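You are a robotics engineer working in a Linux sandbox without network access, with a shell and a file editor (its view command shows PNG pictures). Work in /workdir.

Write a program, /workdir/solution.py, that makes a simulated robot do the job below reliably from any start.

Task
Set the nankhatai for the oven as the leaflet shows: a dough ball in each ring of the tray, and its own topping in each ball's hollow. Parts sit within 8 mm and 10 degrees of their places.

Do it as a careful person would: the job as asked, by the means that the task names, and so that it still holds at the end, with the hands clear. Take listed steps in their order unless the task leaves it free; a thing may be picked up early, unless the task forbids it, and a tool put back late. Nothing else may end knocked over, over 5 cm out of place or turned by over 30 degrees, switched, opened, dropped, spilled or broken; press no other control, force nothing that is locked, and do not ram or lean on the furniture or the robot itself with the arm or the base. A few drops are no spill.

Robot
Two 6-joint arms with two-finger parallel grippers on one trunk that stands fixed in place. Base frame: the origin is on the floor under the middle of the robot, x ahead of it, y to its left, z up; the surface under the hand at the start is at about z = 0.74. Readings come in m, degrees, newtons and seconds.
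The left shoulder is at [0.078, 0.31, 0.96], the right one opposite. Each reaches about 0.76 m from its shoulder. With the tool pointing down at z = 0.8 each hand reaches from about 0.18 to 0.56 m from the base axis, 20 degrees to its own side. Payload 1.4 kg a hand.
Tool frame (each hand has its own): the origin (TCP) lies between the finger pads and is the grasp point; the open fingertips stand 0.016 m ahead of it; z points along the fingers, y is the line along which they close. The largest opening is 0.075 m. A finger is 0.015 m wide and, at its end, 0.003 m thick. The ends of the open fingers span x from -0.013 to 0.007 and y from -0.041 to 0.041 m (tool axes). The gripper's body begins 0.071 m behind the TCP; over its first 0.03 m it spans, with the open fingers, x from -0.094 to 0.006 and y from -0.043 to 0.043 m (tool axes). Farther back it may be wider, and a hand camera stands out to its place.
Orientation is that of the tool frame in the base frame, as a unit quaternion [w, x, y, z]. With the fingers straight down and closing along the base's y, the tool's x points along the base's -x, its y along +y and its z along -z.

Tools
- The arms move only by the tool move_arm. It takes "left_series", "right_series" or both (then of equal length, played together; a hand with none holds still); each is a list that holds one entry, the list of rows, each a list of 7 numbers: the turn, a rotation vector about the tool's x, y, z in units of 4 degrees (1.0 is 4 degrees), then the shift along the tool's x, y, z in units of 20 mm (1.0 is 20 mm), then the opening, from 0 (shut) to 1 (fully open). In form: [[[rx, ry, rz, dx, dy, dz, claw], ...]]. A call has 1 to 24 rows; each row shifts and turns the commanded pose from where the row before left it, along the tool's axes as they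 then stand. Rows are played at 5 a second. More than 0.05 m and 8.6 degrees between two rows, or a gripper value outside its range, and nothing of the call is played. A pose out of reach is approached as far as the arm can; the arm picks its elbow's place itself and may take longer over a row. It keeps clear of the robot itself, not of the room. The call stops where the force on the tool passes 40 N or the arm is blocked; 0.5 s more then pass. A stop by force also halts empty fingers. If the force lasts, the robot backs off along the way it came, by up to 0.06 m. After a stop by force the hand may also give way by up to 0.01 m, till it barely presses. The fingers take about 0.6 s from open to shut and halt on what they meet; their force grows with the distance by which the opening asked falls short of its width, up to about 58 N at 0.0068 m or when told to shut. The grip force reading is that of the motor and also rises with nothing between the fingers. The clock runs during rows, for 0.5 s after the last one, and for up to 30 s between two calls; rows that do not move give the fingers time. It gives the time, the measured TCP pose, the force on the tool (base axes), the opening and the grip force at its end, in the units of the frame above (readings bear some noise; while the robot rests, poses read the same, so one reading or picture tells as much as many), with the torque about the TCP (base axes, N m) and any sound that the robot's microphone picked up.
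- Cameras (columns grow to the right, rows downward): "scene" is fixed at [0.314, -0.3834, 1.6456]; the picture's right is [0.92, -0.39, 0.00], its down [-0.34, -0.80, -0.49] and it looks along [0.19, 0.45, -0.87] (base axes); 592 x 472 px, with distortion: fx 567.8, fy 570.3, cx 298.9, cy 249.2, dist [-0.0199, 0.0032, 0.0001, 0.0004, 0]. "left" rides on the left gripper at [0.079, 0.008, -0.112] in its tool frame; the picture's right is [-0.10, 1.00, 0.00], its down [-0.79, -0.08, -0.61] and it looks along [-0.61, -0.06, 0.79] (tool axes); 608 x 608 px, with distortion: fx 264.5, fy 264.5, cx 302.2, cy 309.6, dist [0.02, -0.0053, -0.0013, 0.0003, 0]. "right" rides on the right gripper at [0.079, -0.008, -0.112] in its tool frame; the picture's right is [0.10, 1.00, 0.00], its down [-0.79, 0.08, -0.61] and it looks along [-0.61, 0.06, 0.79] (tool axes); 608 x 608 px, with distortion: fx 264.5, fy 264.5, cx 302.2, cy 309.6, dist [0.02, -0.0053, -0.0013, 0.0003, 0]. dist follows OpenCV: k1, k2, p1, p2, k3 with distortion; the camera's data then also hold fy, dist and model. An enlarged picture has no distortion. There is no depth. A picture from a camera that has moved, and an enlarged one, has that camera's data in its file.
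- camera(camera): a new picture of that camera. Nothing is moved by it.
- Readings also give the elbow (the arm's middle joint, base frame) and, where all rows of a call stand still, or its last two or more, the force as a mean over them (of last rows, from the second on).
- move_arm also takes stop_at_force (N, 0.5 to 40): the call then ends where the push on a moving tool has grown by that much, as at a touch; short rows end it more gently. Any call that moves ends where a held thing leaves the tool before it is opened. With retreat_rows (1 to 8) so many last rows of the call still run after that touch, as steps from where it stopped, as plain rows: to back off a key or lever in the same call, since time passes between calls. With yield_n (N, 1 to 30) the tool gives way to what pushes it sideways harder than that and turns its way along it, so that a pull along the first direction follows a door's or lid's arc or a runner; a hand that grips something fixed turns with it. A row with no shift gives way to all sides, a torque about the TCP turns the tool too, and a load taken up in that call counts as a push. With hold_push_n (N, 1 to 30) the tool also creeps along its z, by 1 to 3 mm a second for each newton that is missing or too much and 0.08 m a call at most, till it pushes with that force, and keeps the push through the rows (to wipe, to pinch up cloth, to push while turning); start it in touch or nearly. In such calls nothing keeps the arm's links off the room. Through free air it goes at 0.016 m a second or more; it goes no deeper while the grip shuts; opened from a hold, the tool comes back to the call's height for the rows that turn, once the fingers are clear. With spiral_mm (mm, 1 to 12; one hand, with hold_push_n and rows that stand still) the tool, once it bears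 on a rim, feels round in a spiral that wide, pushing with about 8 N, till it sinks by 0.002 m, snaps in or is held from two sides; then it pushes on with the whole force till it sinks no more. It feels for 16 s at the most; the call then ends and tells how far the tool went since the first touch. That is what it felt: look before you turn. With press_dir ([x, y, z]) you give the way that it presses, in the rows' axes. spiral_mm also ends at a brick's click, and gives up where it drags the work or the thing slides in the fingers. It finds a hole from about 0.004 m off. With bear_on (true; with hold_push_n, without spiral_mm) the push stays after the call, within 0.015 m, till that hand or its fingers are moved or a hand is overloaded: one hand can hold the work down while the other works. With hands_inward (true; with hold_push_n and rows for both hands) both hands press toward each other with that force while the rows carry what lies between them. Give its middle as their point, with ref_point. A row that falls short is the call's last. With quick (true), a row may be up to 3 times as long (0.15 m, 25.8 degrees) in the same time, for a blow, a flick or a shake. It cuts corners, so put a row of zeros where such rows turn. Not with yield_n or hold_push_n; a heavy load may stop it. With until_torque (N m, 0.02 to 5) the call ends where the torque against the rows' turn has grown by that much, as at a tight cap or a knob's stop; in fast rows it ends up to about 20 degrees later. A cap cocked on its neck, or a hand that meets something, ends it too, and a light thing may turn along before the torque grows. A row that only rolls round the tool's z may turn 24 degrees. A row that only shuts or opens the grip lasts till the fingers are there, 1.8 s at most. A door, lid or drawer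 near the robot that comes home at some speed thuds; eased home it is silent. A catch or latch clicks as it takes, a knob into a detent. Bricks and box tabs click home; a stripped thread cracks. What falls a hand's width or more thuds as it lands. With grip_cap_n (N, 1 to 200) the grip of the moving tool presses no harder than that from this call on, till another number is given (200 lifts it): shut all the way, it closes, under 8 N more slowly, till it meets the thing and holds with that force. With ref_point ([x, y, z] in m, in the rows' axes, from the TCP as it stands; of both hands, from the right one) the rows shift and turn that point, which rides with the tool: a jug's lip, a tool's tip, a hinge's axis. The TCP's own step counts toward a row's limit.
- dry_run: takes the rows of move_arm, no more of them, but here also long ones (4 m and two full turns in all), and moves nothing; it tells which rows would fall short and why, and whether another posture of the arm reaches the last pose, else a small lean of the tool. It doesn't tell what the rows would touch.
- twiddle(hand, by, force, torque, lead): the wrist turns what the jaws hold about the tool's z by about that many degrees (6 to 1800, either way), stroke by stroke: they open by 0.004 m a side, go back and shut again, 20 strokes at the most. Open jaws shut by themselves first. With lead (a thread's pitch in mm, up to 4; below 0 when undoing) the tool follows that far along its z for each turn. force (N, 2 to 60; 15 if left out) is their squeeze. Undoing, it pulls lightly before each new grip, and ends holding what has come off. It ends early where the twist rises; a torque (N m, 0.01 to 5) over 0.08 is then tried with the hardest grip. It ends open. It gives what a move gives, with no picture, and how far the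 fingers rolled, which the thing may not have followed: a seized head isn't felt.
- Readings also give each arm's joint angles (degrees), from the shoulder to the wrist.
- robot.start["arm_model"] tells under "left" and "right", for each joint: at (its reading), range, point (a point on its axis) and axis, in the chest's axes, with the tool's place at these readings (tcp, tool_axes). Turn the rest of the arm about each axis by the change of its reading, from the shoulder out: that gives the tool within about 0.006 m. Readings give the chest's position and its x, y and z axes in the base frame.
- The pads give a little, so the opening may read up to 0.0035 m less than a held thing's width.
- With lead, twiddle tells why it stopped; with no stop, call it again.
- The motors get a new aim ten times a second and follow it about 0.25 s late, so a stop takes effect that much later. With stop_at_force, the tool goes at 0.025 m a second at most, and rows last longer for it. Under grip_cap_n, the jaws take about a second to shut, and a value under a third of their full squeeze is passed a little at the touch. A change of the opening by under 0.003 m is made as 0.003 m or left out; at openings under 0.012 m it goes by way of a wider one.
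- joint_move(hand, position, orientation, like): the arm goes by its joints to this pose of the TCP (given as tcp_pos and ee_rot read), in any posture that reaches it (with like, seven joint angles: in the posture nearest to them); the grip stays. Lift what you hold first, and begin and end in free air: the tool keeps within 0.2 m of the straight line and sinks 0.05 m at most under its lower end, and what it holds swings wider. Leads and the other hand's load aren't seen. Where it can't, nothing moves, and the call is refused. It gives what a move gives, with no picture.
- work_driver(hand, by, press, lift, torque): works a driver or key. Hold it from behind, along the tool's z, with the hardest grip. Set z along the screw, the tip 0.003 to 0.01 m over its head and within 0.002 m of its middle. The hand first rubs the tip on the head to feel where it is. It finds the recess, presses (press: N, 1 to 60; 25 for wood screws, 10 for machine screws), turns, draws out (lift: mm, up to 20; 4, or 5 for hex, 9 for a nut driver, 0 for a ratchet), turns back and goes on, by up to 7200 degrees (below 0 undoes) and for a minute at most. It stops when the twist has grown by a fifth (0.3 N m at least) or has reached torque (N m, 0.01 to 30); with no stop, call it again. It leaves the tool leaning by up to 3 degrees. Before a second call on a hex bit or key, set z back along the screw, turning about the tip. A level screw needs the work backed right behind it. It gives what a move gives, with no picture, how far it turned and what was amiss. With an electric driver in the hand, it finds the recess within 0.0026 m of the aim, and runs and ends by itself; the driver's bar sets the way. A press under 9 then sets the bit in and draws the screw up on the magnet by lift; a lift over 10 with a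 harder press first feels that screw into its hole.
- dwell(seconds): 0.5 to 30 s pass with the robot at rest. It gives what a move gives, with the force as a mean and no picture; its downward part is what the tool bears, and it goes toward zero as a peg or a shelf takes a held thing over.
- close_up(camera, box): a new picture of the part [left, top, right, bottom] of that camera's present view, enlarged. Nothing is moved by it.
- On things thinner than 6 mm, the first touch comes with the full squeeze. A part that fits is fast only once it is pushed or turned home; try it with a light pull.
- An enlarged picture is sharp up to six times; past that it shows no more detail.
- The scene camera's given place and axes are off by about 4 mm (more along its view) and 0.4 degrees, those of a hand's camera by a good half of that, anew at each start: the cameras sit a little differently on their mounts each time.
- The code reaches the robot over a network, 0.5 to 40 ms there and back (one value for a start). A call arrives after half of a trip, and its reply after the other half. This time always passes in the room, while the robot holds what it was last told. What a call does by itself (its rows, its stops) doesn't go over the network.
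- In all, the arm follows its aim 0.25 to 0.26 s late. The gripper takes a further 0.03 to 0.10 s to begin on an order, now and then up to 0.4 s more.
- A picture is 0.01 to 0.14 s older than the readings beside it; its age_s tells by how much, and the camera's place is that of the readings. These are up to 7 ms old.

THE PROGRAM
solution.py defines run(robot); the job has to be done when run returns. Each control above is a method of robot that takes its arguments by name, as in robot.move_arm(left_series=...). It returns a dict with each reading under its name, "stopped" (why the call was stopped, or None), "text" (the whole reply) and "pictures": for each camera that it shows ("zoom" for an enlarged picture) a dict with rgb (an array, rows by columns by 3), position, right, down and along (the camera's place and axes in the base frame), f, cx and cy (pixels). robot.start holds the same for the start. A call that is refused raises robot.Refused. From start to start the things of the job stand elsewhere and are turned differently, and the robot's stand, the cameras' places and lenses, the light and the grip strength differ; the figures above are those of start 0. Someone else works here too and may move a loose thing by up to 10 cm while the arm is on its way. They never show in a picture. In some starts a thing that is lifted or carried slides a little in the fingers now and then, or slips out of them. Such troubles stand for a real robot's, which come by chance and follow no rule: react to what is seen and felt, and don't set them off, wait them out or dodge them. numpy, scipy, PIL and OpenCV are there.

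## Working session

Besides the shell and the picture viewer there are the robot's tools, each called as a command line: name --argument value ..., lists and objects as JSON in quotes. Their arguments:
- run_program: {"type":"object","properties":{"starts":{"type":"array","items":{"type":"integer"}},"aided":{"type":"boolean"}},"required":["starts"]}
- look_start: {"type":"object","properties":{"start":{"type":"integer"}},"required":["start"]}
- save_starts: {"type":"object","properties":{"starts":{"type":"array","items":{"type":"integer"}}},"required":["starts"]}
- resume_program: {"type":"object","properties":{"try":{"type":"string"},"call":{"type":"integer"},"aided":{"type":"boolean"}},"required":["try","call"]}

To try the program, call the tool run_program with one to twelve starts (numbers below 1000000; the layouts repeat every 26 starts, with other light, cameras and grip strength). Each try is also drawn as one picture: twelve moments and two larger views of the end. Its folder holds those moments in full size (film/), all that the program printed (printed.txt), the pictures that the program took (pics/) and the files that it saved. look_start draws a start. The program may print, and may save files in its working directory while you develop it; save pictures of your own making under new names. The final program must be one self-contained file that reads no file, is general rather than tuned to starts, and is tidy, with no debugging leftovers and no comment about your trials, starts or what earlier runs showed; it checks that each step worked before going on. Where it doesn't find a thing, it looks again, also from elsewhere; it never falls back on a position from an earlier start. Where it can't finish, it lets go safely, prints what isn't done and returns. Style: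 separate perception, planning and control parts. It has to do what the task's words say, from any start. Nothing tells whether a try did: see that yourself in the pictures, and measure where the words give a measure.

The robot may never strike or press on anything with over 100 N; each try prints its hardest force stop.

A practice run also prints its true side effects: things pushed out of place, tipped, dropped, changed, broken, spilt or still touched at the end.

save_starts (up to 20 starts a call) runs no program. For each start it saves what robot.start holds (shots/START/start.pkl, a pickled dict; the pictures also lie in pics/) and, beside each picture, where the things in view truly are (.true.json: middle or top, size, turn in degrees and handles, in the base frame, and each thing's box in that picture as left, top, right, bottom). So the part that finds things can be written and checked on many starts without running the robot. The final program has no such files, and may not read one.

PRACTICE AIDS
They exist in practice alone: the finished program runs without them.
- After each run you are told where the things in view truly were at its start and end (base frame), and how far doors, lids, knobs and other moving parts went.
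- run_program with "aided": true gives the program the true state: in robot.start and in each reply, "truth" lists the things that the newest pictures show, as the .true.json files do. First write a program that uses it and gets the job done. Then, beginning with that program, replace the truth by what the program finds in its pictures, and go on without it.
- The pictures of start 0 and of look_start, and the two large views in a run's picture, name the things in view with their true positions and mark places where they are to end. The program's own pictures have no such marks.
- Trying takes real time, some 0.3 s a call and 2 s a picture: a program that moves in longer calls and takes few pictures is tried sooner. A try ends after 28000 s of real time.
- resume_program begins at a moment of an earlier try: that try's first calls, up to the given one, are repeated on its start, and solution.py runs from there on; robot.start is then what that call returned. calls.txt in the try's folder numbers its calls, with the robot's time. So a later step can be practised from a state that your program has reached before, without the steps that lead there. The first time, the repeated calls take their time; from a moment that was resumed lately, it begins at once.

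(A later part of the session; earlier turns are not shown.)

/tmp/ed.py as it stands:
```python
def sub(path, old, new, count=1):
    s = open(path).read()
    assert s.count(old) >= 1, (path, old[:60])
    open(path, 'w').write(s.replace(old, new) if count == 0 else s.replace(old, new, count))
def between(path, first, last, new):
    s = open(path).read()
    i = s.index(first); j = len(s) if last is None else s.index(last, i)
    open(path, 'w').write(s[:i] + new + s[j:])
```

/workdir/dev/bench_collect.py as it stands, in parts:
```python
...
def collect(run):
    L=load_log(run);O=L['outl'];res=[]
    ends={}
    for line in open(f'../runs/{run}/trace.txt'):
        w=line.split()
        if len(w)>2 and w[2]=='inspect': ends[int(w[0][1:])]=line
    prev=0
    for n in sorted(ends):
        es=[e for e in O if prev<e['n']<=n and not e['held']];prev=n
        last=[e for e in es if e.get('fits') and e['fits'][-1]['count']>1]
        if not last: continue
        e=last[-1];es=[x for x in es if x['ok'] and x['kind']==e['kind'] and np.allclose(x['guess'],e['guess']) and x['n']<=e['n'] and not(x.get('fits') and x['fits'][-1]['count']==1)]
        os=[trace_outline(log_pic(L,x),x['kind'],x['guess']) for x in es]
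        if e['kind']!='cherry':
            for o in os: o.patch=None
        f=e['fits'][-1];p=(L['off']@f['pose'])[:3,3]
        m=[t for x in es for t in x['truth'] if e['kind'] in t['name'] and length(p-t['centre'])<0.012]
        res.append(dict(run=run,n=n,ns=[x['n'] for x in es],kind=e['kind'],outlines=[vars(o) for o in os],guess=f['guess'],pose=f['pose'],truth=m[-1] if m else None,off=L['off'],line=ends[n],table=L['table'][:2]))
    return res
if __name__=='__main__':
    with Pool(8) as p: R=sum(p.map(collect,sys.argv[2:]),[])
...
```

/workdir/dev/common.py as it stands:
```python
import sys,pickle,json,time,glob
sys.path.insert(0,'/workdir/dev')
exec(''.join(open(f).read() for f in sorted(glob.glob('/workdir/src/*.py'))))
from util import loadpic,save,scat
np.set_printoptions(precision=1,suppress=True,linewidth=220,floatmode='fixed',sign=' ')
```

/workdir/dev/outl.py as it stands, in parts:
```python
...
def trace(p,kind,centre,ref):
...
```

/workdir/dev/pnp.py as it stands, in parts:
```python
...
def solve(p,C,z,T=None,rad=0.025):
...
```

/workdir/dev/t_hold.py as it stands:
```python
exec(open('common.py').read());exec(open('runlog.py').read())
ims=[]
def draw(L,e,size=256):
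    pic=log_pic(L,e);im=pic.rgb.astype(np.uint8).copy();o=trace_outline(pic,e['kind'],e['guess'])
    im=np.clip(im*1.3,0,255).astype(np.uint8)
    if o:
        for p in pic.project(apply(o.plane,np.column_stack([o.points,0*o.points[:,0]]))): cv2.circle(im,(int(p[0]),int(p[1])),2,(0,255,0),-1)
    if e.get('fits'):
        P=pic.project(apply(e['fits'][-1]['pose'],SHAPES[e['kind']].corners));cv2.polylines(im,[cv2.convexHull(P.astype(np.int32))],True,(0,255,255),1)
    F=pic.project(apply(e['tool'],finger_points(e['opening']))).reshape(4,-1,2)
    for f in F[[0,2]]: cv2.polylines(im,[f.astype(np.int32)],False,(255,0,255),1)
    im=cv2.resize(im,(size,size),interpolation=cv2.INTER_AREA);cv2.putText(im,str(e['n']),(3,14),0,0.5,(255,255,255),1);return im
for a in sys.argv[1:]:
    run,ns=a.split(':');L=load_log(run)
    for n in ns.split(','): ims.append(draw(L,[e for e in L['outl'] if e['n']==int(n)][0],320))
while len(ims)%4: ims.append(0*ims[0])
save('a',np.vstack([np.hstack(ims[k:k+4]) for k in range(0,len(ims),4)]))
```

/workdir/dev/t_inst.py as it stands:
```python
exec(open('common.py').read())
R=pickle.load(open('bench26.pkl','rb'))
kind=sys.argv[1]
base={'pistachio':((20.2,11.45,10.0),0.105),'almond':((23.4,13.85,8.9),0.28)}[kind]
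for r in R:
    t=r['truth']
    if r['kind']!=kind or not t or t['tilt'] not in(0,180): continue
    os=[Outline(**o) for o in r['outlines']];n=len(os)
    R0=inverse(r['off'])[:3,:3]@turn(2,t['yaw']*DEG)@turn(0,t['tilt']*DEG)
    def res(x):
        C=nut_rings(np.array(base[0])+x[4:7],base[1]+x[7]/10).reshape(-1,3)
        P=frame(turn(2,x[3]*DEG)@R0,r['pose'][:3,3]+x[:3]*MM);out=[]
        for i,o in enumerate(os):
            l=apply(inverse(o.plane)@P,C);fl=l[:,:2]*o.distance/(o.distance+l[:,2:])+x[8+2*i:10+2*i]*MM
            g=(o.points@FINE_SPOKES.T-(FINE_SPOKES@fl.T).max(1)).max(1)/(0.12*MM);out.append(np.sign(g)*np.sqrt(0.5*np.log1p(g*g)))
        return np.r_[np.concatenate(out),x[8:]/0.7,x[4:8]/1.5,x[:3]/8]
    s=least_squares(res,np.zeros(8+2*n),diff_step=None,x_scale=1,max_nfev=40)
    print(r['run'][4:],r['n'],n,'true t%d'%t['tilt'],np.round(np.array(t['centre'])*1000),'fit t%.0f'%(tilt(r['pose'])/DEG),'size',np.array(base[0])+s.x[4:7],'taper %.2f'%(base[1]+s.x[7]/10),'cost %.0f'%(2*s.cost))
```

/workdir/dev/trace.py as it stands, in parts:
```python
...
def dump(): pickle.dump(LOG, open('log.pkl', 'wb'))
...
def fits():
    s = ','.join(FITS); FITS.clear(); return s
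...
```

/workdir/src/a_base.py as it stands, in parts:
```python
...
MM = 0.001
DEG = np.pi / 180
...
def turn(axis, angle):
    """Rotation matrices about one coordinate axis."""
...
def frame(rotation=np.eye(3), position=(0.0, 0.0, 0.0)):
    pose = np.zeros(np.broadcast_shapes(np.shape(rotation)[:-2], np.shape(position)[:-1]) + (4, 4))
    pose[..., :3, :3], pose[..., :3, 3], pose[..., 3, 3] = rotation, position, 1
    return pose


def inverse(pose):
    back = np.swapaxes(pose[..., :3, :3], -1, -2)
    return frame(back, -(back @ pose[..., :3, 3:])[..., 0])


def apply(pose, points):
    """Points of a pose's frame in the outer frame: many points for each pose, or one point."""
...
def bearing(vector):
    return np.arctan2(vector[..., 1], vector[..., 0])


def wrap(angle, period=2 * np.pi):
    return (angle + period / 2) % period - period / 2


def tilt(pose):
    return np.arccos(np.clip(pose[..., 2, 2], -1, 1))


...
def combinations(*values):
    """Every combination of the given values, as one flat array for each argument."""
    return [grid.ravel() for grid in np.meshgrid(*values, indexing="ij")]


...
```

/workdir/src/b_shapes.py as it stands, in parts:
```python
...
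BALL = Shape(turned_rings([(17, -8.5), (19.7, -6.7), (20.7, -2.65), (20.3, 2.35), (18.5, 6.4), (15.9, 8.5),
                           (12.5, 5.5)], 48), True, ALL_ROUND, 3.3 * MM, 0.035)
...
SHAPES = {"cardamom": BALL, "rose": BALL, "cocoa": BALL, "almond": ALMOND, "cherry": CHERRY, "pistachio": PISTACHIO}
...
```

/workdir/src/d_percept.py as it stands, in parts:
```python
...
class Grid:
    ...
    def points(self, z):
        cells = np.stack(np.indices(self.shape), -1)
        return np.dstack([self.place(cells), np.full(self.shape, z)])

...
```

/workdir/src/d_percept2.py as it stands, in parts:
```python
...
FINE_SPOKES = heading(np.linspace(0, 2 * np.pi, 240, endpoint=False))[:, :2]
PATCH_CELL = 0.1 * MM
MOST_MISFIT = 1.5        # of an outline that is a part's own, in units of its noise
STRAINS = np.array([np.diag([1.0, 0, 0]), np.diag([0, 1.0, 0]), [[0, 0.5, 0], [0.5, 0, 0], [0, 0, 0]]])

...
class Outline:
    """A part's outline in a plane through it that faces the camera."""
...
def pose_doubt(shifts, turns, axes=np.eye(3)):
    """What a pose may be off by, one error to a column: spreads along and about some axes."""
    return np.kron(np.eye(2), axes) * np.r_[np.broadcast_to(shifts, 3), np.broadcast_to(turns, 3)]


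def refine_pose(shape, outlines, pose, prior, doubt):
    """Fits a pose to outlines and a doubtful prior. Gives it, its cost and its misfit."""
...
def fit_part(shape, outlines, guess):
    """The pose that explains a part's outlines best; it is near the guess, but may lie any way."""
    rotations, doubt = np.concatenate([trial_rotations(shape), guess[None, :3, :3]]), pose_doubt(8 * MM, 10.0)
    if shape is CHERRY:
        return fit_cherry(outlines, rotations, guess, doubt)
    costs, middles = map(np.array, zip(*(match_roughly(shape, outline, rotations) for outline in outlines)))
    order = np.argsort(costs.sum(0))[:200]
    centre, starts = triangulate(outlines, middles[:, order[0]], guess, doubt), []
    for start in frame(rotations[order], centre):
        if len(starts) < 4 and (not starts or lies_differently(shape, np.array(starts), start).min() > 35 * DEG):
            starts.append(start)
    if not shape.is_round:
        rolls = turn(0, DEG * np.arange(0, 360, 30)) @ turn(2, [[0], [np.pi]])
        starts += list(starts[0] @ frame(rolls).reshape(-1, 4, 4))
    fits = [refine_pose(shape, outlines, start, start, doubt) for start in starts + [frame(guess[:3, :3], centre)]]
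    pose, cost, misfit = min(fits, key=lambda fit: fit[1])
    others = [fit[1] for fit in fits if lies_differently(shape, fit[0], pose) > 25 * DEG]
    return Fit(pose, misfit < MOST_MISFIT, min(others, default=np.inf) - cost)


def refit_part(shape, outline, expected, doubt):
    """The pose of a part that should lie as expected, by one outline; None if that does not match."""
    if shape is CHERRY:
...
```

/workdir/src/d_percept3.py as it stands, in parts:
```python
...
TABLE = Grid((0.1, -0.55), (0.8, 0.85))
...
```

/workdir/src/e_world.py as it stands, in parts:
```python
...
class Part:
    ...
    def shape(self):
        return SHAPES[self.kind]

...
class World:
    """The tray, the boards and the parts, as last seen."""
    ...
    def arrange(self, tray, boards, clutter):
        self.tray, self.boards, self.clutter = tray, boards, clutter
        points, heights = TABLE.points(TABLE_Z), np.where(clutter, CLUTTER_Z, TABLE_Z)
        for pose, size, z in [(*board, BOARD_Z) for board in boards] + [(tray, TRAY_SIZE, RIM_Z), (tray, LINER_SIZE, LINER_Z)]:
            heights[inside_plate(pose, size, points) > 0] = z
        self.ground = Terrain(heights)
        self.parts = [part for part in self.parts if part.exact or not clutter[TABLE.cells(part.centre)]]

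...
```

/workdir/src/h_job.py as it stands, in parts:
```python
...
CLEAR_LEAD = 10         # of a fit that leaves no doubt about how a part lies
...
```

```bash
cd /workdir/dev && python t_inst.py almond | sed 's/  */ /g' | awk '{k=$0; sub(/.*size \[ */,"",k); split(k,a," "); z=a[3]+0; y=a[2]+0; x=a[1]+0; if (z<8.5||z>9.4||y<13.5||y>14.3||x<23||x>24) print; else c++} END {print c, "normal"}'
```

```text
start1 402 3 true t0 [ 299.0 36.0 744.0] fit t5 size [ 23.4 14.0 9.7] taper 0.28 cost 36
start1 488 3 true t0 [ 330.0 -152.0 744.0] fit t7 size [ 23.4 13.9 9.9] taper 0.29 cost 65
start1 539 3 true t0 [ 330.0 -152.0 744.0] fit t0 size [ 23.6 14.0 9.7] taper 0.29 cost 62
start1 563 2 true t0 [ 330.0 -152.0 744.0] fit t3 size [ 23.5 14.0 9.5] taper 0.30 cost 23
start1 635 2 true t0 [ 330.0 -152.0 744.0] fit t5 size [ 23.6 14.0 9.9] taper 0.29 cost 21
start1 648 2 true t0 [ 330.0 -152.0 744.0] fit t6 size [ 23.6 14.0 9.9] taper 0.29 cost 22
start1 1089 2 true t0 [ 330.0 -152.0 744.0] fit t5 size [ 23.5 14.1 9.5] taper 0.29 cost 23
start1 1101 2 true t0 [ 330.0 -152.0 744.0] fit t5 size [ 23.6 14.1 9.7] taper 0.29 cost 25
start1 1113 2 true t0 [ 330.0 -152.0 744.0] fit t6 size [ 23.5 14.0 9.8] taper 0.29 cost 29
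start1 1125 2 true t0 [ 330.0 -152.0 744.0] fit t9 size [ 23.6 14.1 10.1] taper 0.30 cost 41
start1 1139 3 true t0 [ 330.0 -152.0 744.0] fit t5 size [ 23.3 14.0 9.8] taper 0.28 cost 81
start1 1152 2 true t0 [ 330.0 -152.0 744.0] fit t5 size [ 23.5 14.0 9.6] taper 0.28 cost 29
start1 1164 2 true t0 [ 330.0 -152.0 744.0] fit t5 size [ 23.6 14.1 9.8] taper 0.30 cost 41
start1 1816 2 true t0 [ 330.0 -152.0 744.0] fit t7 size [ 23.6 14.1 9.8] taper 0.28 cost 23
start1 1829 3 true t0 [ 330.0 -152.0 744.0] fit t6 size [ 23.6 14.1 9.9] taper 0.29 cost 68
start1 1859 4 true t0 [ 330.0 -152.0 744.0] fit t0 size [ 23.5 14.0 9.6] taper 0.28 cost 67
start11 369 3 true t0 [ 584.0 267.0 762.0] fit t6 size [ 23.3 13.8 9.6] taper 0.28 cost 83
start11 400 2 true t0 [331.0 -30.0 744.0] fit t5 size [ 23.6 14.1 9.6] taper 0.30 cost 23
start11 426 2 true t0 [ 584.0 185.0 762.0] fit t4 size [ 23.6 14.0 9.5] taper 0.30 cost 31
start11 458 2 true t0 [330.0 -61.0 744.0] fit t7 size [ 23.6 14.1 10.0] taper 0.28 cost 38
start14 340 2 true t180 [ 413.0 -264.0 744.0] fit t178 size [ 23.5 13.9 9.5] taper 0.29 cost 43
start14 368 3 true t180 [ 360.0 224.0 744.0] fit t179 size [ 23.5 14.0 9.7] taper 0.27 cost 42
start14 394 2 true t180 [ 362.0 -282.0 744.0] fit t180 size [ 23.6 14.0 9.5] taper 0.28 cost 85
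start14 422 4 true t180 [ 361.0 -285.0 744.0] fit t180 size [ 23.5 14.0 9.9] taper 0.27 cost 139
start14 493 5 true t180 [ 361.0 -288.0 744.0] fit t176 size [ 23.6 14.1 9.5] taper 0.29 cost 86
start14 520 5 true t180 [ 361.0 -288.0 744.0] fit t175 size [ 23.6 14.0 9.9] taper 0.30 cost 91
start14 675 5 true t180 [ 361.0 -288.0 744.0] fit t179 size [ 23.5 14.0 9.9] taper 0.29 cost 164
start14 690 3 true t180 [ 361.0 -288.0 744.0] fit t9 size [ 23.4 14.0 10.0] taper 0.26 cost 54
start14 733 3 true t180 [ 361.0 -288.0 744.0] fit t10 size [ 23.5 14.0 9.9] taper 0.28 cost 73
start14 950 4 true t180 [ 362.0 -288.0 744.0] fit t180 size [ 23.6 14.0 10.0] taper 0.27 cost 128
start14 1124 2 true t0 [ 360.0 -181.0 744.0] fit t6 size [ 23.8 14.2 10.0] taper 0.27 cost 38
start14 1232 5 true t0 [ 375.0 -180.0 744.0] fit t11 size [ 23.7 14.0 10.2] taper 0.26 cost 197
start14 1308 2 true t0 [ 300.0 -122.0 744.0] fit t5 size [ 23.5 14.1 9.7] taper 0.31 cost 23
start19 436 2 true t0 [ 359.0 265.0 744.0] fit t5 size [ 23.5 13.9 9.7] taper 0.26 cost 66
start23 423 5 true t180 [ 325.0 -338.0 744.0] fit t178 size [ 23.5 14.0 9.9] taper 0.28 cost 155
start23 486 2 true t0 [301.0 -65.0 744.0] fit t11 size [ 23.5 14.0 10.8] taper 0.29 cost 54
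start23 528 5 true t0 [620.0 -2.0 744.0] fit t42 size [ 22.4 12.9 1.5] taper 0.36 cost 394
start23 584 5 true t0 [620.0 -2.0 744.0] fit t43 size [ 22.6 11.8 6.8] taper 0.34 cost 506
start23 609 3 true t180 [ 325.0 -338.0 744.0] fit t173 size [ 23.4 13.9 9.9] taper 0.29 cost 58
start23 641 4 true t180 [ 325.0 -338.0 744.0] fit t176 size [ 23.4 13.9 10.0] taper 0.25 cost 98
start23 679 5 true t0 [620.0 -2.0 744.0] fit t37 size [ 22.8 12.6 1.8] taper 0.22 cost 457
start23 760 5 true t0 [620.0 -2.0 744.0] fit t38 size [ 21.5 10.2 5.0] taper 0.35 cost 537
start23 1252 2 true t0 [620.0 -2.0 744.0] fit t1 size [ 23.4 13.9 8.3] taper 0.31 cost 138
start23 1264 5 true t0 [620.0 -2.0 744.0] fit t32 size [ 22.8 13.0 6.7] taper 0.30 cost 503
start23 1361 2 true t0 [620.0 -2.0 744.0] fit t0 size [ 23.2 13.2 7.7] taper 0.31 cost 145
start23 1507 4 true t180 [ 325.0 -338.0 744.0] fit t13 size [ 23.4 13.9 9.6] taper 0.27 cost 85
start23 1534 2 true t180 [ 301.0 -183.0 744.0] fit t177 size [ 23.4 13.8 9.7] taper 0.26 cost 84
start23 1579 3 true t180 [ 301.0 318.0 744.0] fit t178 size [ 23.5 14.0 10.6] taper 0.27 cost 104
start23 1646 3 true t180 [376.0 -73.0 744.0] fit t179 size [ 23.6 14.0 9.5] taper 0.28 cost 41
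start23 1720 3 true t180 [376.0 -73.0 744.0] fit t180 size [ 23.5 14.0 9.5] taper 0.28 cost 41
start23 1729 2 true t180 [376.0 -73.0 744.0] fit t177 size [ 23.6 14.0 9.5] taper 0.29 cost 24
start23 1747 2 true t180 [376.0 -73.0 744.0] fit t173 size [ 23.6 14.0 9.7] taper 0.28 cost 24
start23 1792 2 true t180 [373.0 -87.0 744.0] fit t178 size [ 23.4 13.9 9.6] taper 0.27 cost 27
start23 1841 2 true t180 [ 386.0 -176.0 744.0] fit t168 size [ 23.3 13.8 10.8] taper 0.28 cost 64
start23 1859 3 true t180 [ 386.0 -176.0 744.0] fit t179 size [ 23.5 14.0 9.5] taper 0.29 cost 104
start23 1939 5 true t180 [ 383.0 -157.0 744.0] fit t179 size [ 23.4 13.9 9.5] taper 0.28 cost 102
start23 1959 2 true t180 [ 381.0 -157.0 744.0] fit t179 size [ 23.6 14.0 10.7] taper 0.27 cost 52
start23 2022 3 true t180 [ 382.0 -163.0 744.0] fit t179 size [ 23.5 14.0 9.5] taper 0.28 cost 126
start3 380 3 true t0 [ 303.0 3.0 744.0] fit t5 size [ 23.4 14.0 9.7] taper 0.28 cost 28
start3 437 3 true t0 [330.0 -2.0 744.0] fit t3 size [ 23.4 13.9 9.9] taper 0.29 cost 50
start3 539 3 true t0 [218.0 -11.0 744.0] fit t5 size [ 23.5 13.9 9.6] taper 0.28 cost 58
start3 563 3 true t0 [ 332.0 -119.0 744.0] fit t3 size [ 23.5 14.0 9.5] taper 0.28 cost 38
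start6 487 2 true t0 [330.0 -33.0 744.0] fit t4 size [ 23.5 14.0 9.5] taper 0.27 cost 16
start6 546 2 true t0 [332.0 -33.0 744.0] fit t8 size [ 23.6 14.0 9.7] taper 0.28 cost 49
start7 358 2 true t0 [ 469.0 8.0 762.0] fit t5 size [ 23.4 13.9 9.5] taper 0.28 cost 20
start8 367 2 true t0 [329.0 -97.0 744.0] fit t5 size [ 23.5 14.0 9.6] taper 0.27 cost 19
start8 426 4 true t0 [298.0 -67.0 744.0] fit t159 size [ 23.5 14.1 10.2] taper 0.29 cost 123
start8 439 2 true t0 [298.0 -67.0 744.0] fit t7 size [ 23.5 14.1 11.0] taper 0.29 cost 58
start8 495 2 true t0 [332.0 -37.0 744.0] fit t5 size [ 23.5 14.0 9.8] taper 0.26 cost 25
95 normal
```

```bash
cd /workdir && grep -h -B1 -E "opening .* calls [23]" runs/02[3-6]*/trace.txt | sed 's/  */ /g' | cut -c1-110 | head -30; echo; grep -h -E "opening [0-9]\.[0-9] ->" runs/026*/trace.txt | sed 's/  */ /g' | cut -d' ' -f3- | sort | head -40; sed -n '668,673p' runs/026_start19/calls.txt
```

```text
[670 1278s] slip stop
[671 1279s] opening 8.7 -> 8.6 calls 2 2.2s grip 1.8

opening 7.4 -> 8.0 calls 1 1.1s grip 33.6
opening 7.4 -> 8.5 calls 1 1.0s grip 8.0
opening 7.4 -> 8.6 calls 1 0.9s grip 6.9
opening 7.7 -> 8.6 calls 1 0.9s grip 3.2
opening 7.7 -> 9.2 calls 1 0.9s grip 5.5
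opening 8.3 -> 9.2 calls 1 5.6s grip 0.6
opening 8.7 -> 10.2 calls 1 0.9s grip 0.0
opening 8.7 -> 8.6 calls 2 2.2s grip 1.8
opening 8.7 -> 9.0 calls 1 1.4s grip 0.1
opening 8.7 -> 9.2 calls 1 1.0s grip 3.9
opening 9.2 -> 10.0 calls 1 1.0s grip 4.4
opening 9.2 -> 9.5 calls 1 0.9s grip 1.8
opening 9.3 -> 9.6 calls 1 0.9s grip 0.2
668 1275.2 s move_arm
669 1276.9 s move_arm
670 1278.3 s move_arm
671 1279.1 s move_arm
672 1279.1 s close_up
673 1280.4 s move_arm
```

```bash
cd /workdir/dev && python - <<'E'
import pickle
R=pickle.load(open('bench26.pkl','rb'))
for r in R:
    if (r['run'][4:],r['n']) in [('start23',528),('start23',486),('start23',1841),('start14',690),('start8',439),('start8',426),('start14',1232),('start1',1125)]: print(r['run'],r['ns'])
E
```

```text
026_start1 [1122, 1125]
026_start14 [685, 688, 690]
026_start14 [1223, 1226, 1228, 1230, 1232]
026_start23 [483, 486]
026_start23 [518, 522, 524, 526, 528]
026_start23 [1837, 1841]
026_start8 [419, 422, 424, 426]
026_start8 [436, 439]
```

```bash
cd /workdir/dev && python t_hold.py 026_start23:518,522,524,526,483,486,1837,1841 026_start8:419,422,436,439 026_start14:685,688,690 026_start1:1125; cd ..; grep -B6 -A3 "grip 33.6" runs/026*/trace.txt | sed 's/  */ /g' | cut -c1-200
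```

```text
runs/026_start19/trace.txt-[389 740s] settle True calls 1 miss [ 1.9 -0.3 -0.4] rot [ 0.1 -0.1 -0.2] elbow 116 F [-2.0, 0.6, 1.9]
runs/026_start19/trace.txt-[390 740s] opening 30.4 -> 30.7 calls 1 0.9s grip 0.0
runs/026_start19/trace.txt-[396 750s] inspect almond [ 300.9 390.0 746.4] t100 yaw-154 22 | err [-1.4 0.2 0.4] true t100 dyaw -0 
runs/026_start19/trace.txt-[396 750s] PLAN almond left w8.9 gap9.0 y24 p2 r-10 r0.15 -> ring None [ 330.0 150.0 747.0] t72 yaw156 y-24 p-8 r18 drop 0.8 risk 2.17 2.2s
runs/026_start19/trace.txt-[398 759s] remeasure almond [-0.2 1.5 0.2] ok | err [-1.7 1.8 0.6] true t100 dyaw -0
runs/026_start19/trace.txt-[399 761s] settle True calls 1 miss [-0.7 -0.0 -0.3] rot [ 0.2 0.2 -0.3] elbow 129 F [-1.3, -1.5, 1.2]
runs/026_start19/trace.txt:[400 762s] opening 7.4 -> 8.0 calls 1 1.1s grip 33.6
runs/026_start19/trace.txt-[401 762s] hold [ 0.0 0.2 -0.0] [-1.9 -1.5 -0.3] ok w8.0/33.6N t103 | err [-1.4 1.4 0.7] true t103 dyaw -0
runs/026_start19/trace.txt-[405 767s] hold [ 0.1 0.0 -0.0] [-0.1 -0.1 0.0] ok w8.0/33.8N t102 | err [-0.9 0.8 0.8] true t103 dyaw 0
runs/026_start19/trace.txt-[408 772s] hold [ 2.7 0.4 -5.2] [-4.1 -7.6 -2.7] BAD,ok w8.0/33.3N t74 | err [ 1.7 1.0 -4.3] true t74 dyaw -3
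```

View /workdir/viz/a.png

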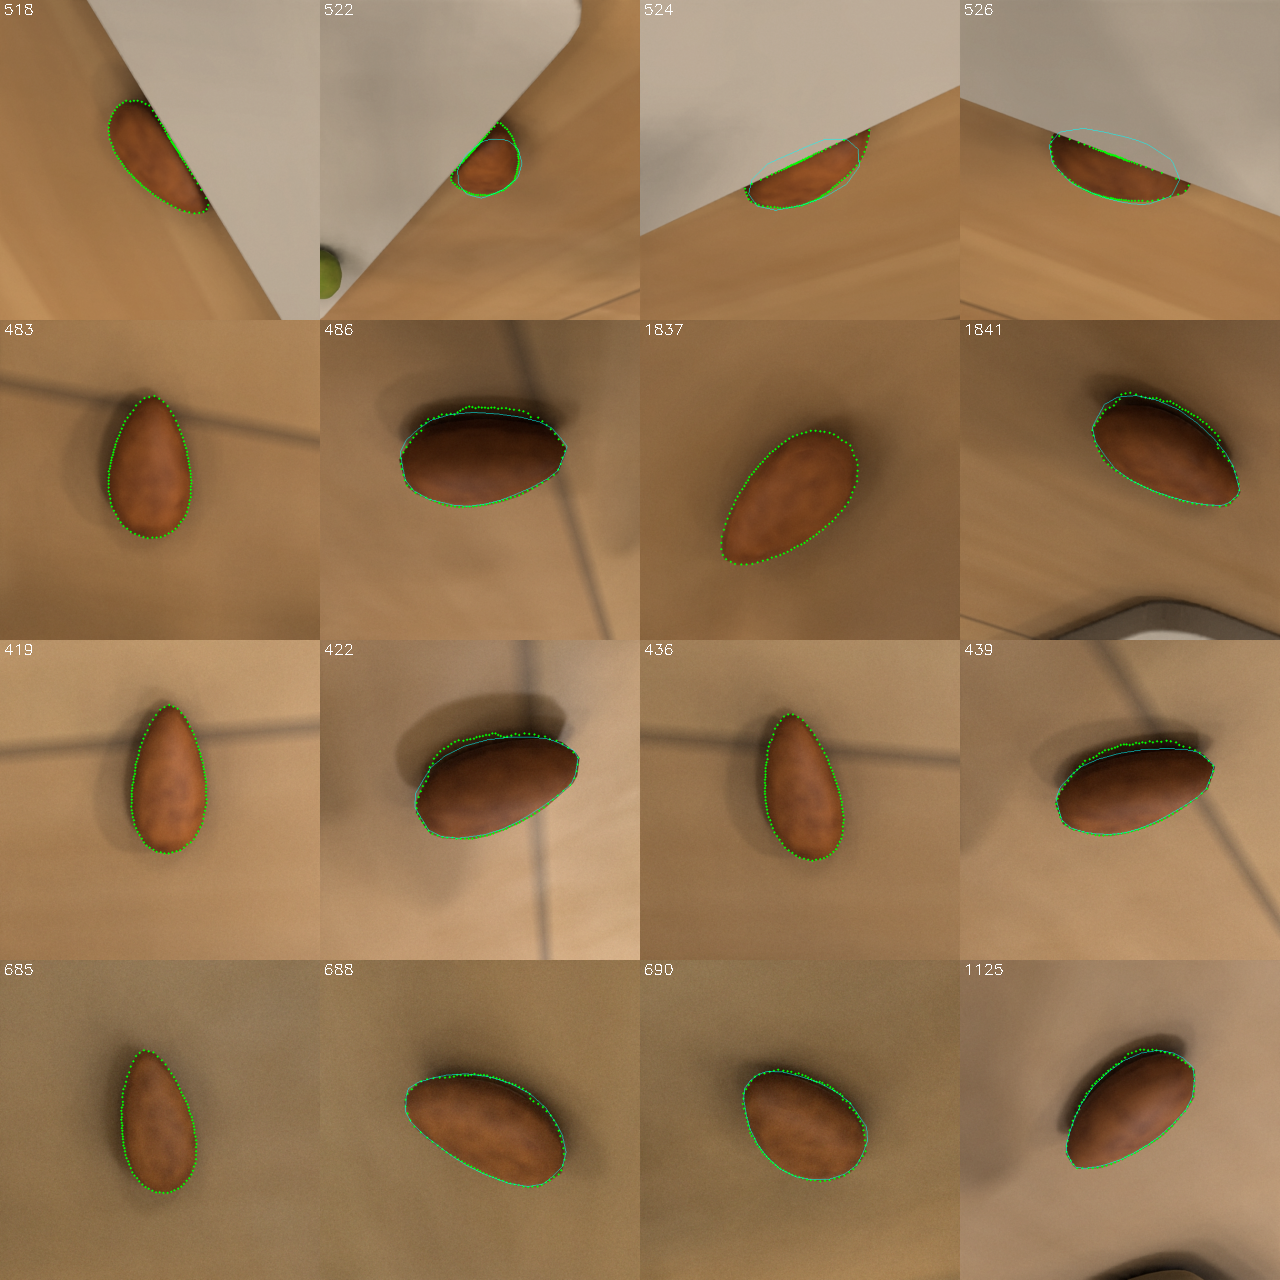

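```bash
cd /workdir && cat > dev/t_pinch.py <<'E'
import sys,re,glob,collections,numpy as np
rows=[]
for f in sum((glob.glob(f'/workdir/runs/{a}*/trace.txt') for a in sys.argv[1:]),[]):
    kind=w=None;held=False;prev=None
    for l in open(f):
        m=re.search(r'PLAN (\w+) \w+ w([\d.]+) gap([\d.]+)',l)
        if m: kind,w,gap=m[1],float(m[2]),float(m[3])
        m=re.search(r"FREEING \('\w+', 'w([\d.]+)",l)
        if m: w2=float(m[1])
        m=re.search(r'\[(\d+) .*opening ([\d.]+) -> ([\d.]+) calls (\d) ([\d.]+)s grip ([\d.]+)',l)
        if m and kind and 'settle' in prev and float(m[2])<w and w-float(m[2])<4: rows.append((kind if kind in('almond','cherry','pistachio') else 'ball',w,*map(float,m.groups()[1:]),f.split('/')[3],int(m[1])))
        if 'slip stop' not in l: prev=l
g=collections.defaultdict(list)
for r in rows: g[r[0],round(r[1]/1.3)].append(r)
for k in sorted(g):
    R=g[k];print(k[0],'w%.1f'%np.mean([r[1] for r in R]),len(R),'squeeze %.1f'%np.mean([r[1]-r[2] for r in R]))
    if k[0]!='ball': print('   ',' '.join('%.1f/%.1fN%s'%(r[3]-r[1],r[6],'*%.1fs'%r[5] if r[5]>1.15 else '') for r in sorted(R,key=lambda r:r[6])[::max(1,len(R)//18)]),'| long:',[(r[7][4:],r[8],round(r[3]-r[1],1),r[5],r[6]) for r in R if r[5]>1.15 or r[6]>6][:12])
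    else: print('    long:',[(r[7][4:],r[8],round(r[3]-r[1],1),r[5],r[6]) for r in R if r[5]>1.15 or r[6]>6][:12])
E
python dev/t_pinch.py 026; cat dev/exp_grip.py | head -40; cat dev/t_grip.py
```

```text
almond w8.9 3 squeeze 1.5
    -0.3/6.9N -0.4/8.0N -0.9/33.6N | long: [('start19', 400, -0.9, 1.1, 33.6), ('start14', 985, -0.3, 0.9, 6.9), ('start23', 2080, -0.4, 1.0, 8.0)]
almond w13.8 31 squeeze 1.5
    -0.6/2.2N -0.6/2.6N -0.6/2.9N -0.5/3.1N -0.5/3.3N -0.6/3.4N -0.5/3.5N -0.5/3.7N -0.5/3.9N -0.6/3.9N -0.6/4.0N -0.7/4.0N -0.6/4.0N -0.5/4.1N -0.7/4.2N -0.5/4.3N -0.7/4.5N -1.1/4.6N -0.7/4.7N -0.8/4.9N -0.6/5.1N -0.6/5.1N -0.7/5.1N -0.9/5.2N -0.6/5.2N -0.7/5.3N -0.6/5.6N -0.8/5.8N -0.9/6.1N -0.9/6.9N -1.0/7.3N | long: [('start6', 471, -0.9, 0.9, 6.9), ('start8', 479, -1.0, 0.9, 7.3), ('start7', 339, -0.9, 0.9, 6.1)]
almond w23.4 33 squeeze 1.5
    -1.5/0.0N -1.7/0.0N -1.6/0.0N -2.2/0.1N -0.6/2.2N -0.4/2.8N -0.7/3.4N -0.8/3.6N -0.7/3.7N -0.7/3.8N -0.6/3.8N -0.7/3.8N -0.8/3.9N -0.7/3.9N -0.7/4.0N -0.6/4.0N -0.7/4.0N -0.8/4.0N -0.7/4.1N -0.7/4.2N -0.7/4.2N -0.8/4.2N -0.7/4.2N -0.7/4.3N -0.7/4.4N -0.6/4.4N -0.7/4.5N -0.8/4.6N -0.7/4.7N -1.0/5.1N -0.7/5.3N -0.8/5.9N*1.9s -0.8/5.9N | long: [('start13', 412, -0.8, 1.9, 5.9)]
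ball w41.4 98 squeeze 3.3
    long: [('start3', 150, -3.2, 1.5, 1.3), ('start3', 178, -3.2, 1.6, 1.2), ('start3', 237, -3.2, 1.7, 0.6), ('start3', 297, -3.2, 1.6, 1.7), ('start3', 324, -3.2, 1.6, 0.4), ('start6', 90, -3.2, 1.7, 1.4), ('start6', 145, -3.2, 1.5, 0.8), ('start6', 227, -3.2, 1.7, 1.2), ('start6', 256, -3.2, 1.7, 1.1), ('start6', 283, -3.2, 1.6, 0.8), ('start6', 311, -3.2, 1.3, 0.6), ('start6', 338, -3.2, 1.5, 1.3)]
cherry w17.9 41 squeeze 0.9
    -0.2/0.0N -0.3/0.1N -0.6/0.7N -0.6/0.8N -0.2/0.9N -0.8/1.1N -0.5/1.1N -0.8/1.3N -0.6/1.4N -0.8/1.4N -0.5/1.5N -0.8/1.5N -0.5/1.6N -0.8/1.6N -0.7/1.7N -0.5/1.8N -0.8/1.8N -0.5/1.9N -1.0/2.0N -0.8/2.6N -0.7/3.0N | long: [('start7', 437, -0.8, 1.4, 2.6)]
pistachio w10.0 4 squeeze 1.3
    0.2/0.0N -1.0/0.1N*1.4s -1.4/1.8N*2.2s -0.8/3.9N | long: [('start3', 933, -1.0, 1.4, 0.1), ('start19', 671, -1.4, 2.2, 1.8)]
pistachio w11.4 48 squeeze 1.3
    -1.0/0.0N -0.8/0.5N -0.6/1.2N -0.6/1.2N -0.5/1.2N 0.2/1.5N -0.7/1.8N -0.6/1.9N -0.9/1.9N -1.2/2.1N -0.6/2.2N -0.8/2.2N -0.9/2.5N -0.8/2.6N -0.9/2.7N -1.0/2.8N -0.8/2.8N -1.0/2.9N -1.0/2.9N -0.9/2.9N -1.0/3.2N -1.2/4.2N -1.1/4.3N -1.3/5.0N | long: []
pistachio w20.2 15 squeeze 1.4
    -1.6/0.0N -1.6/0.1N -2.2/0.1N -1.2/1.1N -1.1/1.3N -0.8/1.6N -0.6/1.8N -0.9/2.0N -0.8/2.0N -0.8/2.1N -0.7/2.3N -1.0/2.5N -1.0/2.7N -1.1/2.7N -1.0/3.1N | long: []

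PLANS = {}
def run(robot):
    global TAP
    TAP = Tap(robot)
    job = Job(TAP); sc = job.scout; sc.prepare(); w = sc.world
    key = int(round(sum(robot.start['left_tcp_pos']) * 1e4))
    todo = KEYS[min(KEYS, key=lambda k: abs(k - key))]
    for kind, lengthwise, squeezes in todo:
        for part in sorted([p for p in w.parts if p.kind == kind], key=lambda p: -p.score):
            sc.inspect(part)
            if part not in w.parts or tilt(part.pose) > 0.2: continue
            best = None
            for arm in sc.arms.values():
                g = within_reach(arm.model, propose_grasps(part.shape, part.pose, w.terrain(part), sc.rng), part.pose)
                if lengthwise is not None: g = g[(g.widths > 0.016) == lengthwise]
                if len(g) and (best is None or g.risks.min() < best[1].risks): best = arm, g[g.risks.argmin()]
            if best is None: continue
            arm, grasp = sc.arm(best[0].side), best[1]; terrain = w.terrain()
            arm.travel(hover_over(part.pose @ grasp.holds, terrain, hand_points(grasp.openings)), terrain, grasp.openings)
            seen = sc.remeasure(arm, part)
            if seen is None or not arm.settle(seen @ grasp.holds, MM, 0.8 * MM, 1.2 * MM): arm.rise(terrain); continue
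            P('EXP', kind, grasp.widths * 1000)
            def go(asked, rows=1):
                c = TAP.clock; arm.claw = float(asked / OPEN); stop = arm._send([arm.aim] * rows)
                return '%.2f/%.1fN/%.1fs%s' % (arm.opening * 1000, arm.grip_force, TAP.clock - c, '!' if stop else '')
            for rep in range(2):
                for sq in squeezes:
                    for delta in (0.0, 0.2, 0.4, -0.2):
                        r0 = arm.opening; q = r0 + MM * round((grasp.widths - sq * MM - r0) / MM)
                        a = go(q + delta * MM); b = go(q + delta * MM, 3)
                        c = go(arm.opening + MM * round((grasp.widths + 7 * MM - arm.opening) / MM))
                        P('G %s r0 %.2f q %.2f d %.1f' % (kind, r0 * 1000, q * 1000, delta), a, b, 'open', c)
            arm.rise(terrain); break
    print('ok')
KEYS = {16719: [('cocoa', None, (2, 3, 4)), ('cherry', None, (0.6,))],
        17077: [('pistachio', False, (1, 2, 3)), ('cherry', None, (0.6,))],
        16763: [('almond', False, (1, 2)), ('almond', True, (1, 2))],
        17363: [('pistachio', True, (1, 2, 3)), ('rose', None, (3, 5))]}
import re,sys,glob,collections
rows=[]
for r in sorted(sum([glob.glob('/workdir/runs/%s*/trace.txt'%a) for a in sys.argv[1:]],[])):
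    L=open(r).read().split('\n');kind=None
    for i,l in enumerate(L):
        m=re.search(r'PLAN (\w+) (\w+) w([\d.]+) gap([\d.]+)',l)
        if m: kind,side,w,gap=m[1],m[2],float(m[3]),float(m[4])
        if 'TWIST' in l and 'None' not in l: kind,w,gap='twist',41.4,0
        m=re.search(r'opening ([\d.]+) -> ([\d.]+) calls (\d+) ([\d.]+)s grip (\S+)',l)
        if m and float(m[1])<w:
            rows.append(('ball' if w>40 else kind,float(m[1]),r.split('/')[3][4:],w+2*gap,float(m[2]),float(m[4]),float(m[5]),'slip' in L[i-1]))
g=collections.defaultdict(list)
for k,a,run,o,got,t,f,s in rows: g[k,a].append('%s%.1f/%.1fs/%.0f%s'%('',got,t,f,'!' if s else ''))
for k in sorted(g): print(k,len(g[k]),' '.join(sorted(g[k])))
```

```bash
cd /workdir/dev && python - <<'E'
exec(open('/tmp/ed.py').read())
sub('bench_collect.py',"""        if e['kind']!='cherry':
            for o in os: o.patch=None
""","""        feats=[]
        for o in os:
            g=cv2.GaussianBlur(o.patch.mean(2),(0,0),1.5);c=len(g)//2
            at=lambda P:cv2.remap(g,(P[None]/PATCH_CELL+c).astype(np.float32),None,cv2.INTER_LINEAR,borderMode=cv2.BORDER_REPLICATE)[0]
            feats.append(dict(inner=at(o.points-0.7*MM*o.normals),outer=at(o.points+0.7*MM*o.normals),body=np.median(at(o.points*0.5)),ground=np.median(np.r_[g[0],g[-1],g[:,0],g[:,-1]])))
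            if e['kind']!='cherry': o.patch=None
""")
sub('bench_collect.py',"dict(run=run,","dict(feats=feats,run=run,")
sub('bench_collect.py',"Pool(8)","Pool(2)")
E
time python bench_collect.py bench26.pkl $(cd ../runs; ls -d 026*)
cat > t_dark.py <<'E'
# residuals of outline points against the true pose, by darkness and by how far down they face
exec(open('common.py').read())
R=pickle.load(open('bench26.pkl','rb'));rows=[]
for r in R:
    t=r['truth']
    if r['kind']=='cherry' or not t or t['tilt'] not in(0,180) or (r['run'][4:],r['kind']) in[('start19','pistachio')] or abs(t['centre'][0]-0.62)+abs(t['centre'][1]+0.002)<0.002: continue
    S=SHAPES[r['kind']];os=[Outline(**o) for o in r['outlines']]
    P=frame(inverse(r['off'])[:3,:3]@turn(2,t['yaw']*DEG)@turn(0,t['tilt']*DEG),r['pose'][:3,3])
    P=refine_pose(S,os,P,P,pose_doubt(8*MM,DEG*np.array([0.1,0.1,2])))[0]
    for o,f in zip(os,r['feats']):
        l=apply(inverse(o.plane)@P,S.corners);fl=l[:,:2]*o.distance/(o.distance+l[:,2:])
        down=-(o.normals@o.plane[2,:2]);sh=np.zeros(2)
        for _ in range(8):
            g=(o.points@FINE_SPOKES.T-((FINE_SPOKES@(fl+sh).T).max(1))).max(1);w=(1+0*g)/(1+(g/(0.1*MM))**2)*np.where(down>0.3,0.05,1)
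            sh=sh+np.linalg.solve((o.normals.T*w)@o.normals,o.normals.T@(w*g))
        where=('wood' if P[2,3]<0.7485 else 'board' if P[2,3]<0.758 else 'top') if S is not BALL else 'any'
        for a in zip(g/MM,down,f['inner']/f['body'],f['outer']/f['ground'],f['outer']/f['body']): rows.append((r['kind'],where,*a))
pickle.dump(rows,open('dark.pkl','wb'))
import collections
G=collections.defaultdict(list)
for r in rows: G[r[:2]].append(r[2:])
for k in sorted(G):
    A=np.array(G[k]);print(k,len(A))
    for name,col,bins in (('down',1,[-1,0,.2,.35,.5,.65,1]),('inner',2,[0,.25,.35,.45,.55,.7,9]),('outer',3,[0,.25,.35,.45,.55,.7,9])):
        print('   ',name,' '.join('%4.2f±%4.2f(%2d%%)'%(np.median(A[m,0]),np.percentile(abs(A[m,0]),85),100*m.mean()) if m.sum()>5 else '      -       ' for m in[(A[:,col]>=a)&(A[:,col]<b) for a,b in zip(bins,bins[1:])]))
E
time python t_dark.py
```

```text
722 Counter({('almond', True): 171, ('pistachio', False): 109, ('pistachio', True): 89, ('cherry', True): 88, ('rose', True): 77, ('cardamom', True): 71, ('cocoa', True): 57, ('cocoa', False): 44, ('almond', False): 16})
('almond', 'board') 5040
    down -0.00±0.05(48%) -0.01±0.08(12%) -0.02±0.09(13%) -0.02±0.10( 6%) -0.05±0.18( 4%) 0.05±0.16(15%)
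    inner       -              -        0.10±0.14( 0%) 0.05±0.15( 2%) 0.02±0.15(18%) -0.01±0.07(78%)
    outer 0.08±0.16( 3%) 0.03±0.16( 4%) 0.00±0.14( 7%) -0.02±0.13(11%) -0.00±0.10(14%) -0.00±0.06(59%)
('almond', 'top') 6280
    down 0.00±0.06(50%) -0.01±0.07(11%) -0.00±0.07( 8%) -0.02±0.10( 5%) -0.05±0.16( 5%) 0.14±0.43(18%)
    inner       -        0.48±0.72( 0%) 0.36±0.53( 3%) 0.14±0.41( 9%) 0.03±0.18(15%) 0.00±0.06(72%)
    outer 0.09±0.19( 0%) 0.06±0.18( 2%) 0.11±0.35( 6%) 0.06±0.32(12%) 0.01±0.12(18%) 0.00±0.06(59%)
('almond', 'wood') 23128
    down 0.02±0.07(48%) 0.05±0.10(14%) 0.06±0.12(11%) 0.06±0.17( 4%) 0.12±0.54( 6%) 0.60±1.25(15%)
    inner 1.06±1.28( 0%) 0.96±1.33( 2%) 0.64±1.05( 6%) 0.35±0.76( 8%) 0.06±0.15(18%) 0.03±0.08(63%)
    outer 0.37±0.81( 0%) 0.55±1.00( 4%) 0.21±1.09(10%) 0.10±0.64(12%) 0.07±0.17(14%) 0.02±0.07(56%)
('cardamom', 'any') 12328
    down -0.00±0.09(49%) 0.01±0.16(15%) 0.02±0.17(12%) 0.02±0.19( 4%) 0.01±0.13( 2%) -0.00±0.33(15%)
    inner 0.88±1.16( 0%) 0.01±0.91( 1%) -0.03±0.37( 4%) 0.03±0.20( 6%) -0.01±0.17(17%) 0.00±0.12(70%)
    outer -0.08±0.36( 3%) -0.00±0.14( 5%) 0.02±0.21( 4%) 0.01±0.31( 6%) 0.01±0.19(12%) -0.00±0.12(65%)
('cocoa', 'any') 10742
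    down -0.01±0.35(49%) -0.06±0.24(15%) -0.01±0.28(12%) -0.06±0.53( 5%) -0.10±5.60( 3%) -0.10±5.09(14%)
    inner       -        -0.43±0.77( 0%) -0.17±1.36( 2%) -0.11±3.66( 6%) -0.07±1.43(21%) -0.02±0.27(69%)
    outer -0.25±1.63( 3%) -0.15±0.39( 4%) -0.12±0.35( 5%) -0.08±0.33( 6%) -0.07±0.29(11%) -0.01±0.59(67%)
('pistachio', 'board') 540
    down -0.00±0.05(49%) -0.02±0.08( 9%) 0.00±0.06(19%) -0.02±0.08( 4%) -0.00±0.06( 3%) 0.06±0.10(13%)
    inner       -              -              -        0.08±0.11( 1%) 0.04±0.09(23%) -0.00±0.05(75%)
    outer 0.04±0.10( 3%) -0.02±0.14( 3%) 0.03±0.07( 2%) 0.04±0.08(12%) 0.01±0.09(16%) -0.00±0.05(62%)
('pistachio', 'top') 1800
    down 0.04±0.10(48%) 0.07±0.11(16%) 0.06±0.12(11%) 0.03±0.22( 4%) 0.03±0.12( 3%) 0.08±0.23(17%)
    inner 0.09±0.51( 2%) 0.07±0.16( 7%) 0.06±0.21( 7%) 0.07±0.16( 3%) 0.05±0.12(11%) 0.05±0.11(67%)
    outer 0.06±0.17( 3%) 0.07±0.21( 6%) 0.09±0.18( 6%) 0.08±0.17( 9%) 0.08±0.15(15%) 0.04±0.09(58%)
('pistachio', 'wood') 9270
    down 0.02±0.06(48%) 0.04±0.08(15%) 0.05±0.10(13%) 0.04±0.11( 3%) 0.03±0.11( 3%) 0.11±0.40(15%)
    inner       -        0.46±0.92( 0%) 0.13±0.50( 4%) 0.09±0.16( 9%) 0.05±0.10(21%) 0.02±0.06(62%)
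    outer 0.14±0.19( 2%) 0.12±0.49( 4%) 0.07±0.14(10%) 0.06±0.12(13%) 0.04±0.09(12%) 0.02±0.06(57%)
('rose', 'any') 13305
    down -0.00±0.12(49%) 0.01±0.25(16%) 0.01±0.25(11%) -0.00±0.22( 3%) -0.01±0.18( 2%) -0.02±0.24(15%)
    inner -1.84±4.12( 0%) 0.03±2.51( 0%) 0.04±0.23( 3%) -0.01±0.24( 6%) -0.01±0.23(17%) -0.00±0.16(71%)
    outer 0.04±0.35( 3%) 0.02±0.15( 6%) 0.01±0.19( 6%) 0.00±0.20( 6%) -0.01±0.26(10%) -0.00±0.17(62%)
real	0m54.996s
user	1m28.013s
sys	0m8.704s
/workdir/dev/t_dark.py:17: RuntimeWarning: divide by zero encountered in divide
  for a in zip(g/MM,down,f['inner']/f['body'],f['outer']/f['ground'],f['outer']/f['body']): rows.append((r['kind'],where,*a))

real	0m6.459s
user	0m6.382s
sys	0m0.241s
```

```bash
cd /workdir && python - <<'E'
exec(open('/tmp/ed.py').read())
p='src/d_percept2.py'
sub(p,'''    fits = [refine_pose(shape, outlines, start, start, doubt) for start in starts + [frame(guess[:3, :3], centre)]]
    pose, cost, misfit = min(fits, key=lambda fit: fit[1])
''','''    fits = [refine_pose(shape, outlines, start, start, doubt) for start in starts + [frame(guess[:3, :3], centre)]]
    best = min(fits, key=lambda fit: fit[1])[0]
    for yaw, roll in zip(*combinations([0] if shape.is_round else [0, np.pi], [0, np.pi])):
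        flat = frame(turn(2, bearing(best[:3, 0]) + yaw) @ turn(0, roll), best[:3, 3])
        pose, cost, misfit = refine_pose(shape, outlines, flat, flat, pose_doubt(8 * MM, [0.3 * DEG, 0.3 * DEG, 10.0]))
        fits.append((pose, cost - FLAT_CREDIT, misfit))
    pose, cost, misfit = min(fits, key=lambda fit: fit[1])
''')
sub(p,'STRAINS =','FLAT_CREDIT = 6          # of a fit in which a part lies flat, as parts at rest mostly do\nSTRAINS =')
E
cd dev && cat > t_bench.py <<'E'
exec(open('common.py').read())
from multiprocessing import Pool
R=[r for r in pickle.load(open(sys.argv[1],'rb')) if r['truth'] and r['kind']!='cherry']
seen=Counter();keep=[]
for r in R:
    k=(r['run'],r['kind'],tuple(r['truth']['centre']));seen[k]+=1
    if seen[k]<=4: keep.append(r)
R=keep
def one(a):
    global FLAT_CREDIT
    r,(drop,credit)=a;FLAT_CREDIT=credit;S=SHAPES[r['kind']];os=[]
    W=World();W.arrange(*r['table'],np.zeros(TABLE.shape,bool))
    for o in r['outlines']:
        o=Outline(**o);m=-(o.normals@o.plane[2,:2])<drop
        o=replace(o,points=o.points[m],normals=o.normals[m])
        if hasattr(W,'trim') and drop>1.5: o=W.trim(o,Part(r['kind'],r['guess']))
        if o: os.append(o)
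    f=None
    for k in range(2,len(os)+1):
        t=fit_part(S,os[:k][-3:],r['guess'])
        if t.matches:
            f=t
            if f.lead>CLEAR_LEAD: break
    if f is None: return None
    T=r['off']@f.pose;t=r['truth']
    return abs(tilt(T)/DEG-t['tilt']),0 if S.is_round else abs(wrap(bearing(T[:3,0])-t['yaw']*DEG))/DEG,f.lead,k
if __name__=='__main__':
  for v in eval(sys.argv[2]):
    with Pool(2) as p: res=p.map(one,[(r,v) for r in R],8)
    print('drop, credit',v)
    for g in('ball','almond','pistachio'):
        X=[(r,x) for r,x in zip(R,res) if (g=='ball')==(SHAPES[r['kind']] is BALL) and (g=='ball' or r['kind']==g)]
        A=np.array([x for r,x in X if x]);bad=[(r['run'][9:],r['n'],r['truth']['tilt'],int(x[0]),int(x[1]),int(min(x[2],99))) for r,x in X if x and (x[0]>9 or x[1]>9)]
        print('  ',g,len(X),'nofit',len(X)-len(A),'tilt err 50/90%',np.percentile(A[:,0],[50,90]),'yaw 90%% %.1f'%np.percentile(A[:,1],90),'unclear',(A[:,2]<=10).sum(),'bad',len(bad),' '.join('%s:%d(t%d e%d y%d L%d)'%b for b in bad[:16]))
E
time OMP_NUM_THREADS=1 python t_bench.py bench26.pkl "[(1.1,-99),(0.55,-99),(0.55,6)]"
```

```text
drop, credit (1.1, -99)
   ball 205 nofit 1 tilt err 50/90% [ 0.4  1.1] yaw 90% 0.0 unclear 0 bad 4 11:268(t0 e168 y0 L15) 14:269(t0 e170 y0 L17) 19:331(t0 e163 y0 L14) 3:1074(t0 e165 y0 L10)
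   almond 125 nofit 4 tilt err 50/90% [ 1.3  5.2] yaw 90% 0.8 unclear 1 bad 4 14:1232(t0 e11 y0 L17) 23:486(t0 e10 y0 L12) 23:1841(t180 e12 y1 L10) 8:426(t0 e159 y0 L20)
   pistachio 57 nofit 0 tilt err 50/90% [  1.5  30.1] yaw 90% 1.1 unclear 11 bad 20 19:909(t180 e23 y0 L14) 19:928(t180 e30 y0 L14) 19:947(t180 e24 y1 L16) 19:968(t180 e27 y1 L14) 19:1000(t180 e29 y0 L8) 19:1014(t180 e34 y0 L0) 19:1064(t180 e159 y0 L4) 19:1092(t180 e29 y0 L10) 19:1120(t180 e21 y1 L10) 19:1145(t180 e21 y0 L11) 19:1181(t180 e11 y0 L11) 19:1214(t162 e13 y1 L4) 19:1249(t0 e156 y0 L6) 19:1267(t0 e172 y0 L13) 19:1308(t0 e25 y0 L4) 19:1355(t0 e24 y0 L2)
drop, credit (0.55, -99)
   ball 205 nofit 2 tilt err 50/90% [ 0.4  0.9] yaw 90% 0.0 unclear 47 bad 2 14:610(t0 e169 y0 L7) 23:256(t25 e138 y0 L0)
   almond 125 nofit 0 tilt err 50/90% [ 0.6  1.5] yaw 90% 0.7 unclear 0 bad 0 
   pistachio 57 nofit 0 tilt err 50/90% [   1.0  157.4] yaw 90% 0.8 unclear 18 bad 8 19:1249(t0 e158 y1 L1) 19:1267(t0 e168 y0 L4) 19:1308(t0 e163 y0 L1) 19:1355(t0 e27 y0 L2) 19:1391(t0 e167 y0 L2) 19:1421(t0 e161 y0 L2) 19:1452(t0 e156 y1 L1) 19:1471(t0 e166 y0 L1)
drop, credit (0.55, 6)
   ball 205 nofit 2 tilt err 50/90% [ 0.1  0.2] yaw 90% 0.0 unclear 11 bad 2 14:610(t0 e169 y0 L7) 23:256(t25 e138 y0 L0)
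   almond 125 nofit 0 tilt err 50/90% [ 0.0  0.1] yaw 90% 0.6 unclear 0 bad 0 
   pistachio 57 nofit 0 tilt err 50/90% [ 0.1  1.0] yaw 90% 0.7 unclear 13 bad 4 19:1249(t0 e158 y1 L0) 19:1355(t0 e27 y0 L0) 19:1421(t0 e161 y0 L1) 19:1452(t0 e156 y1 L1)
real	6m28.560s
user	11m57.272s
sys	0m45.088s
```

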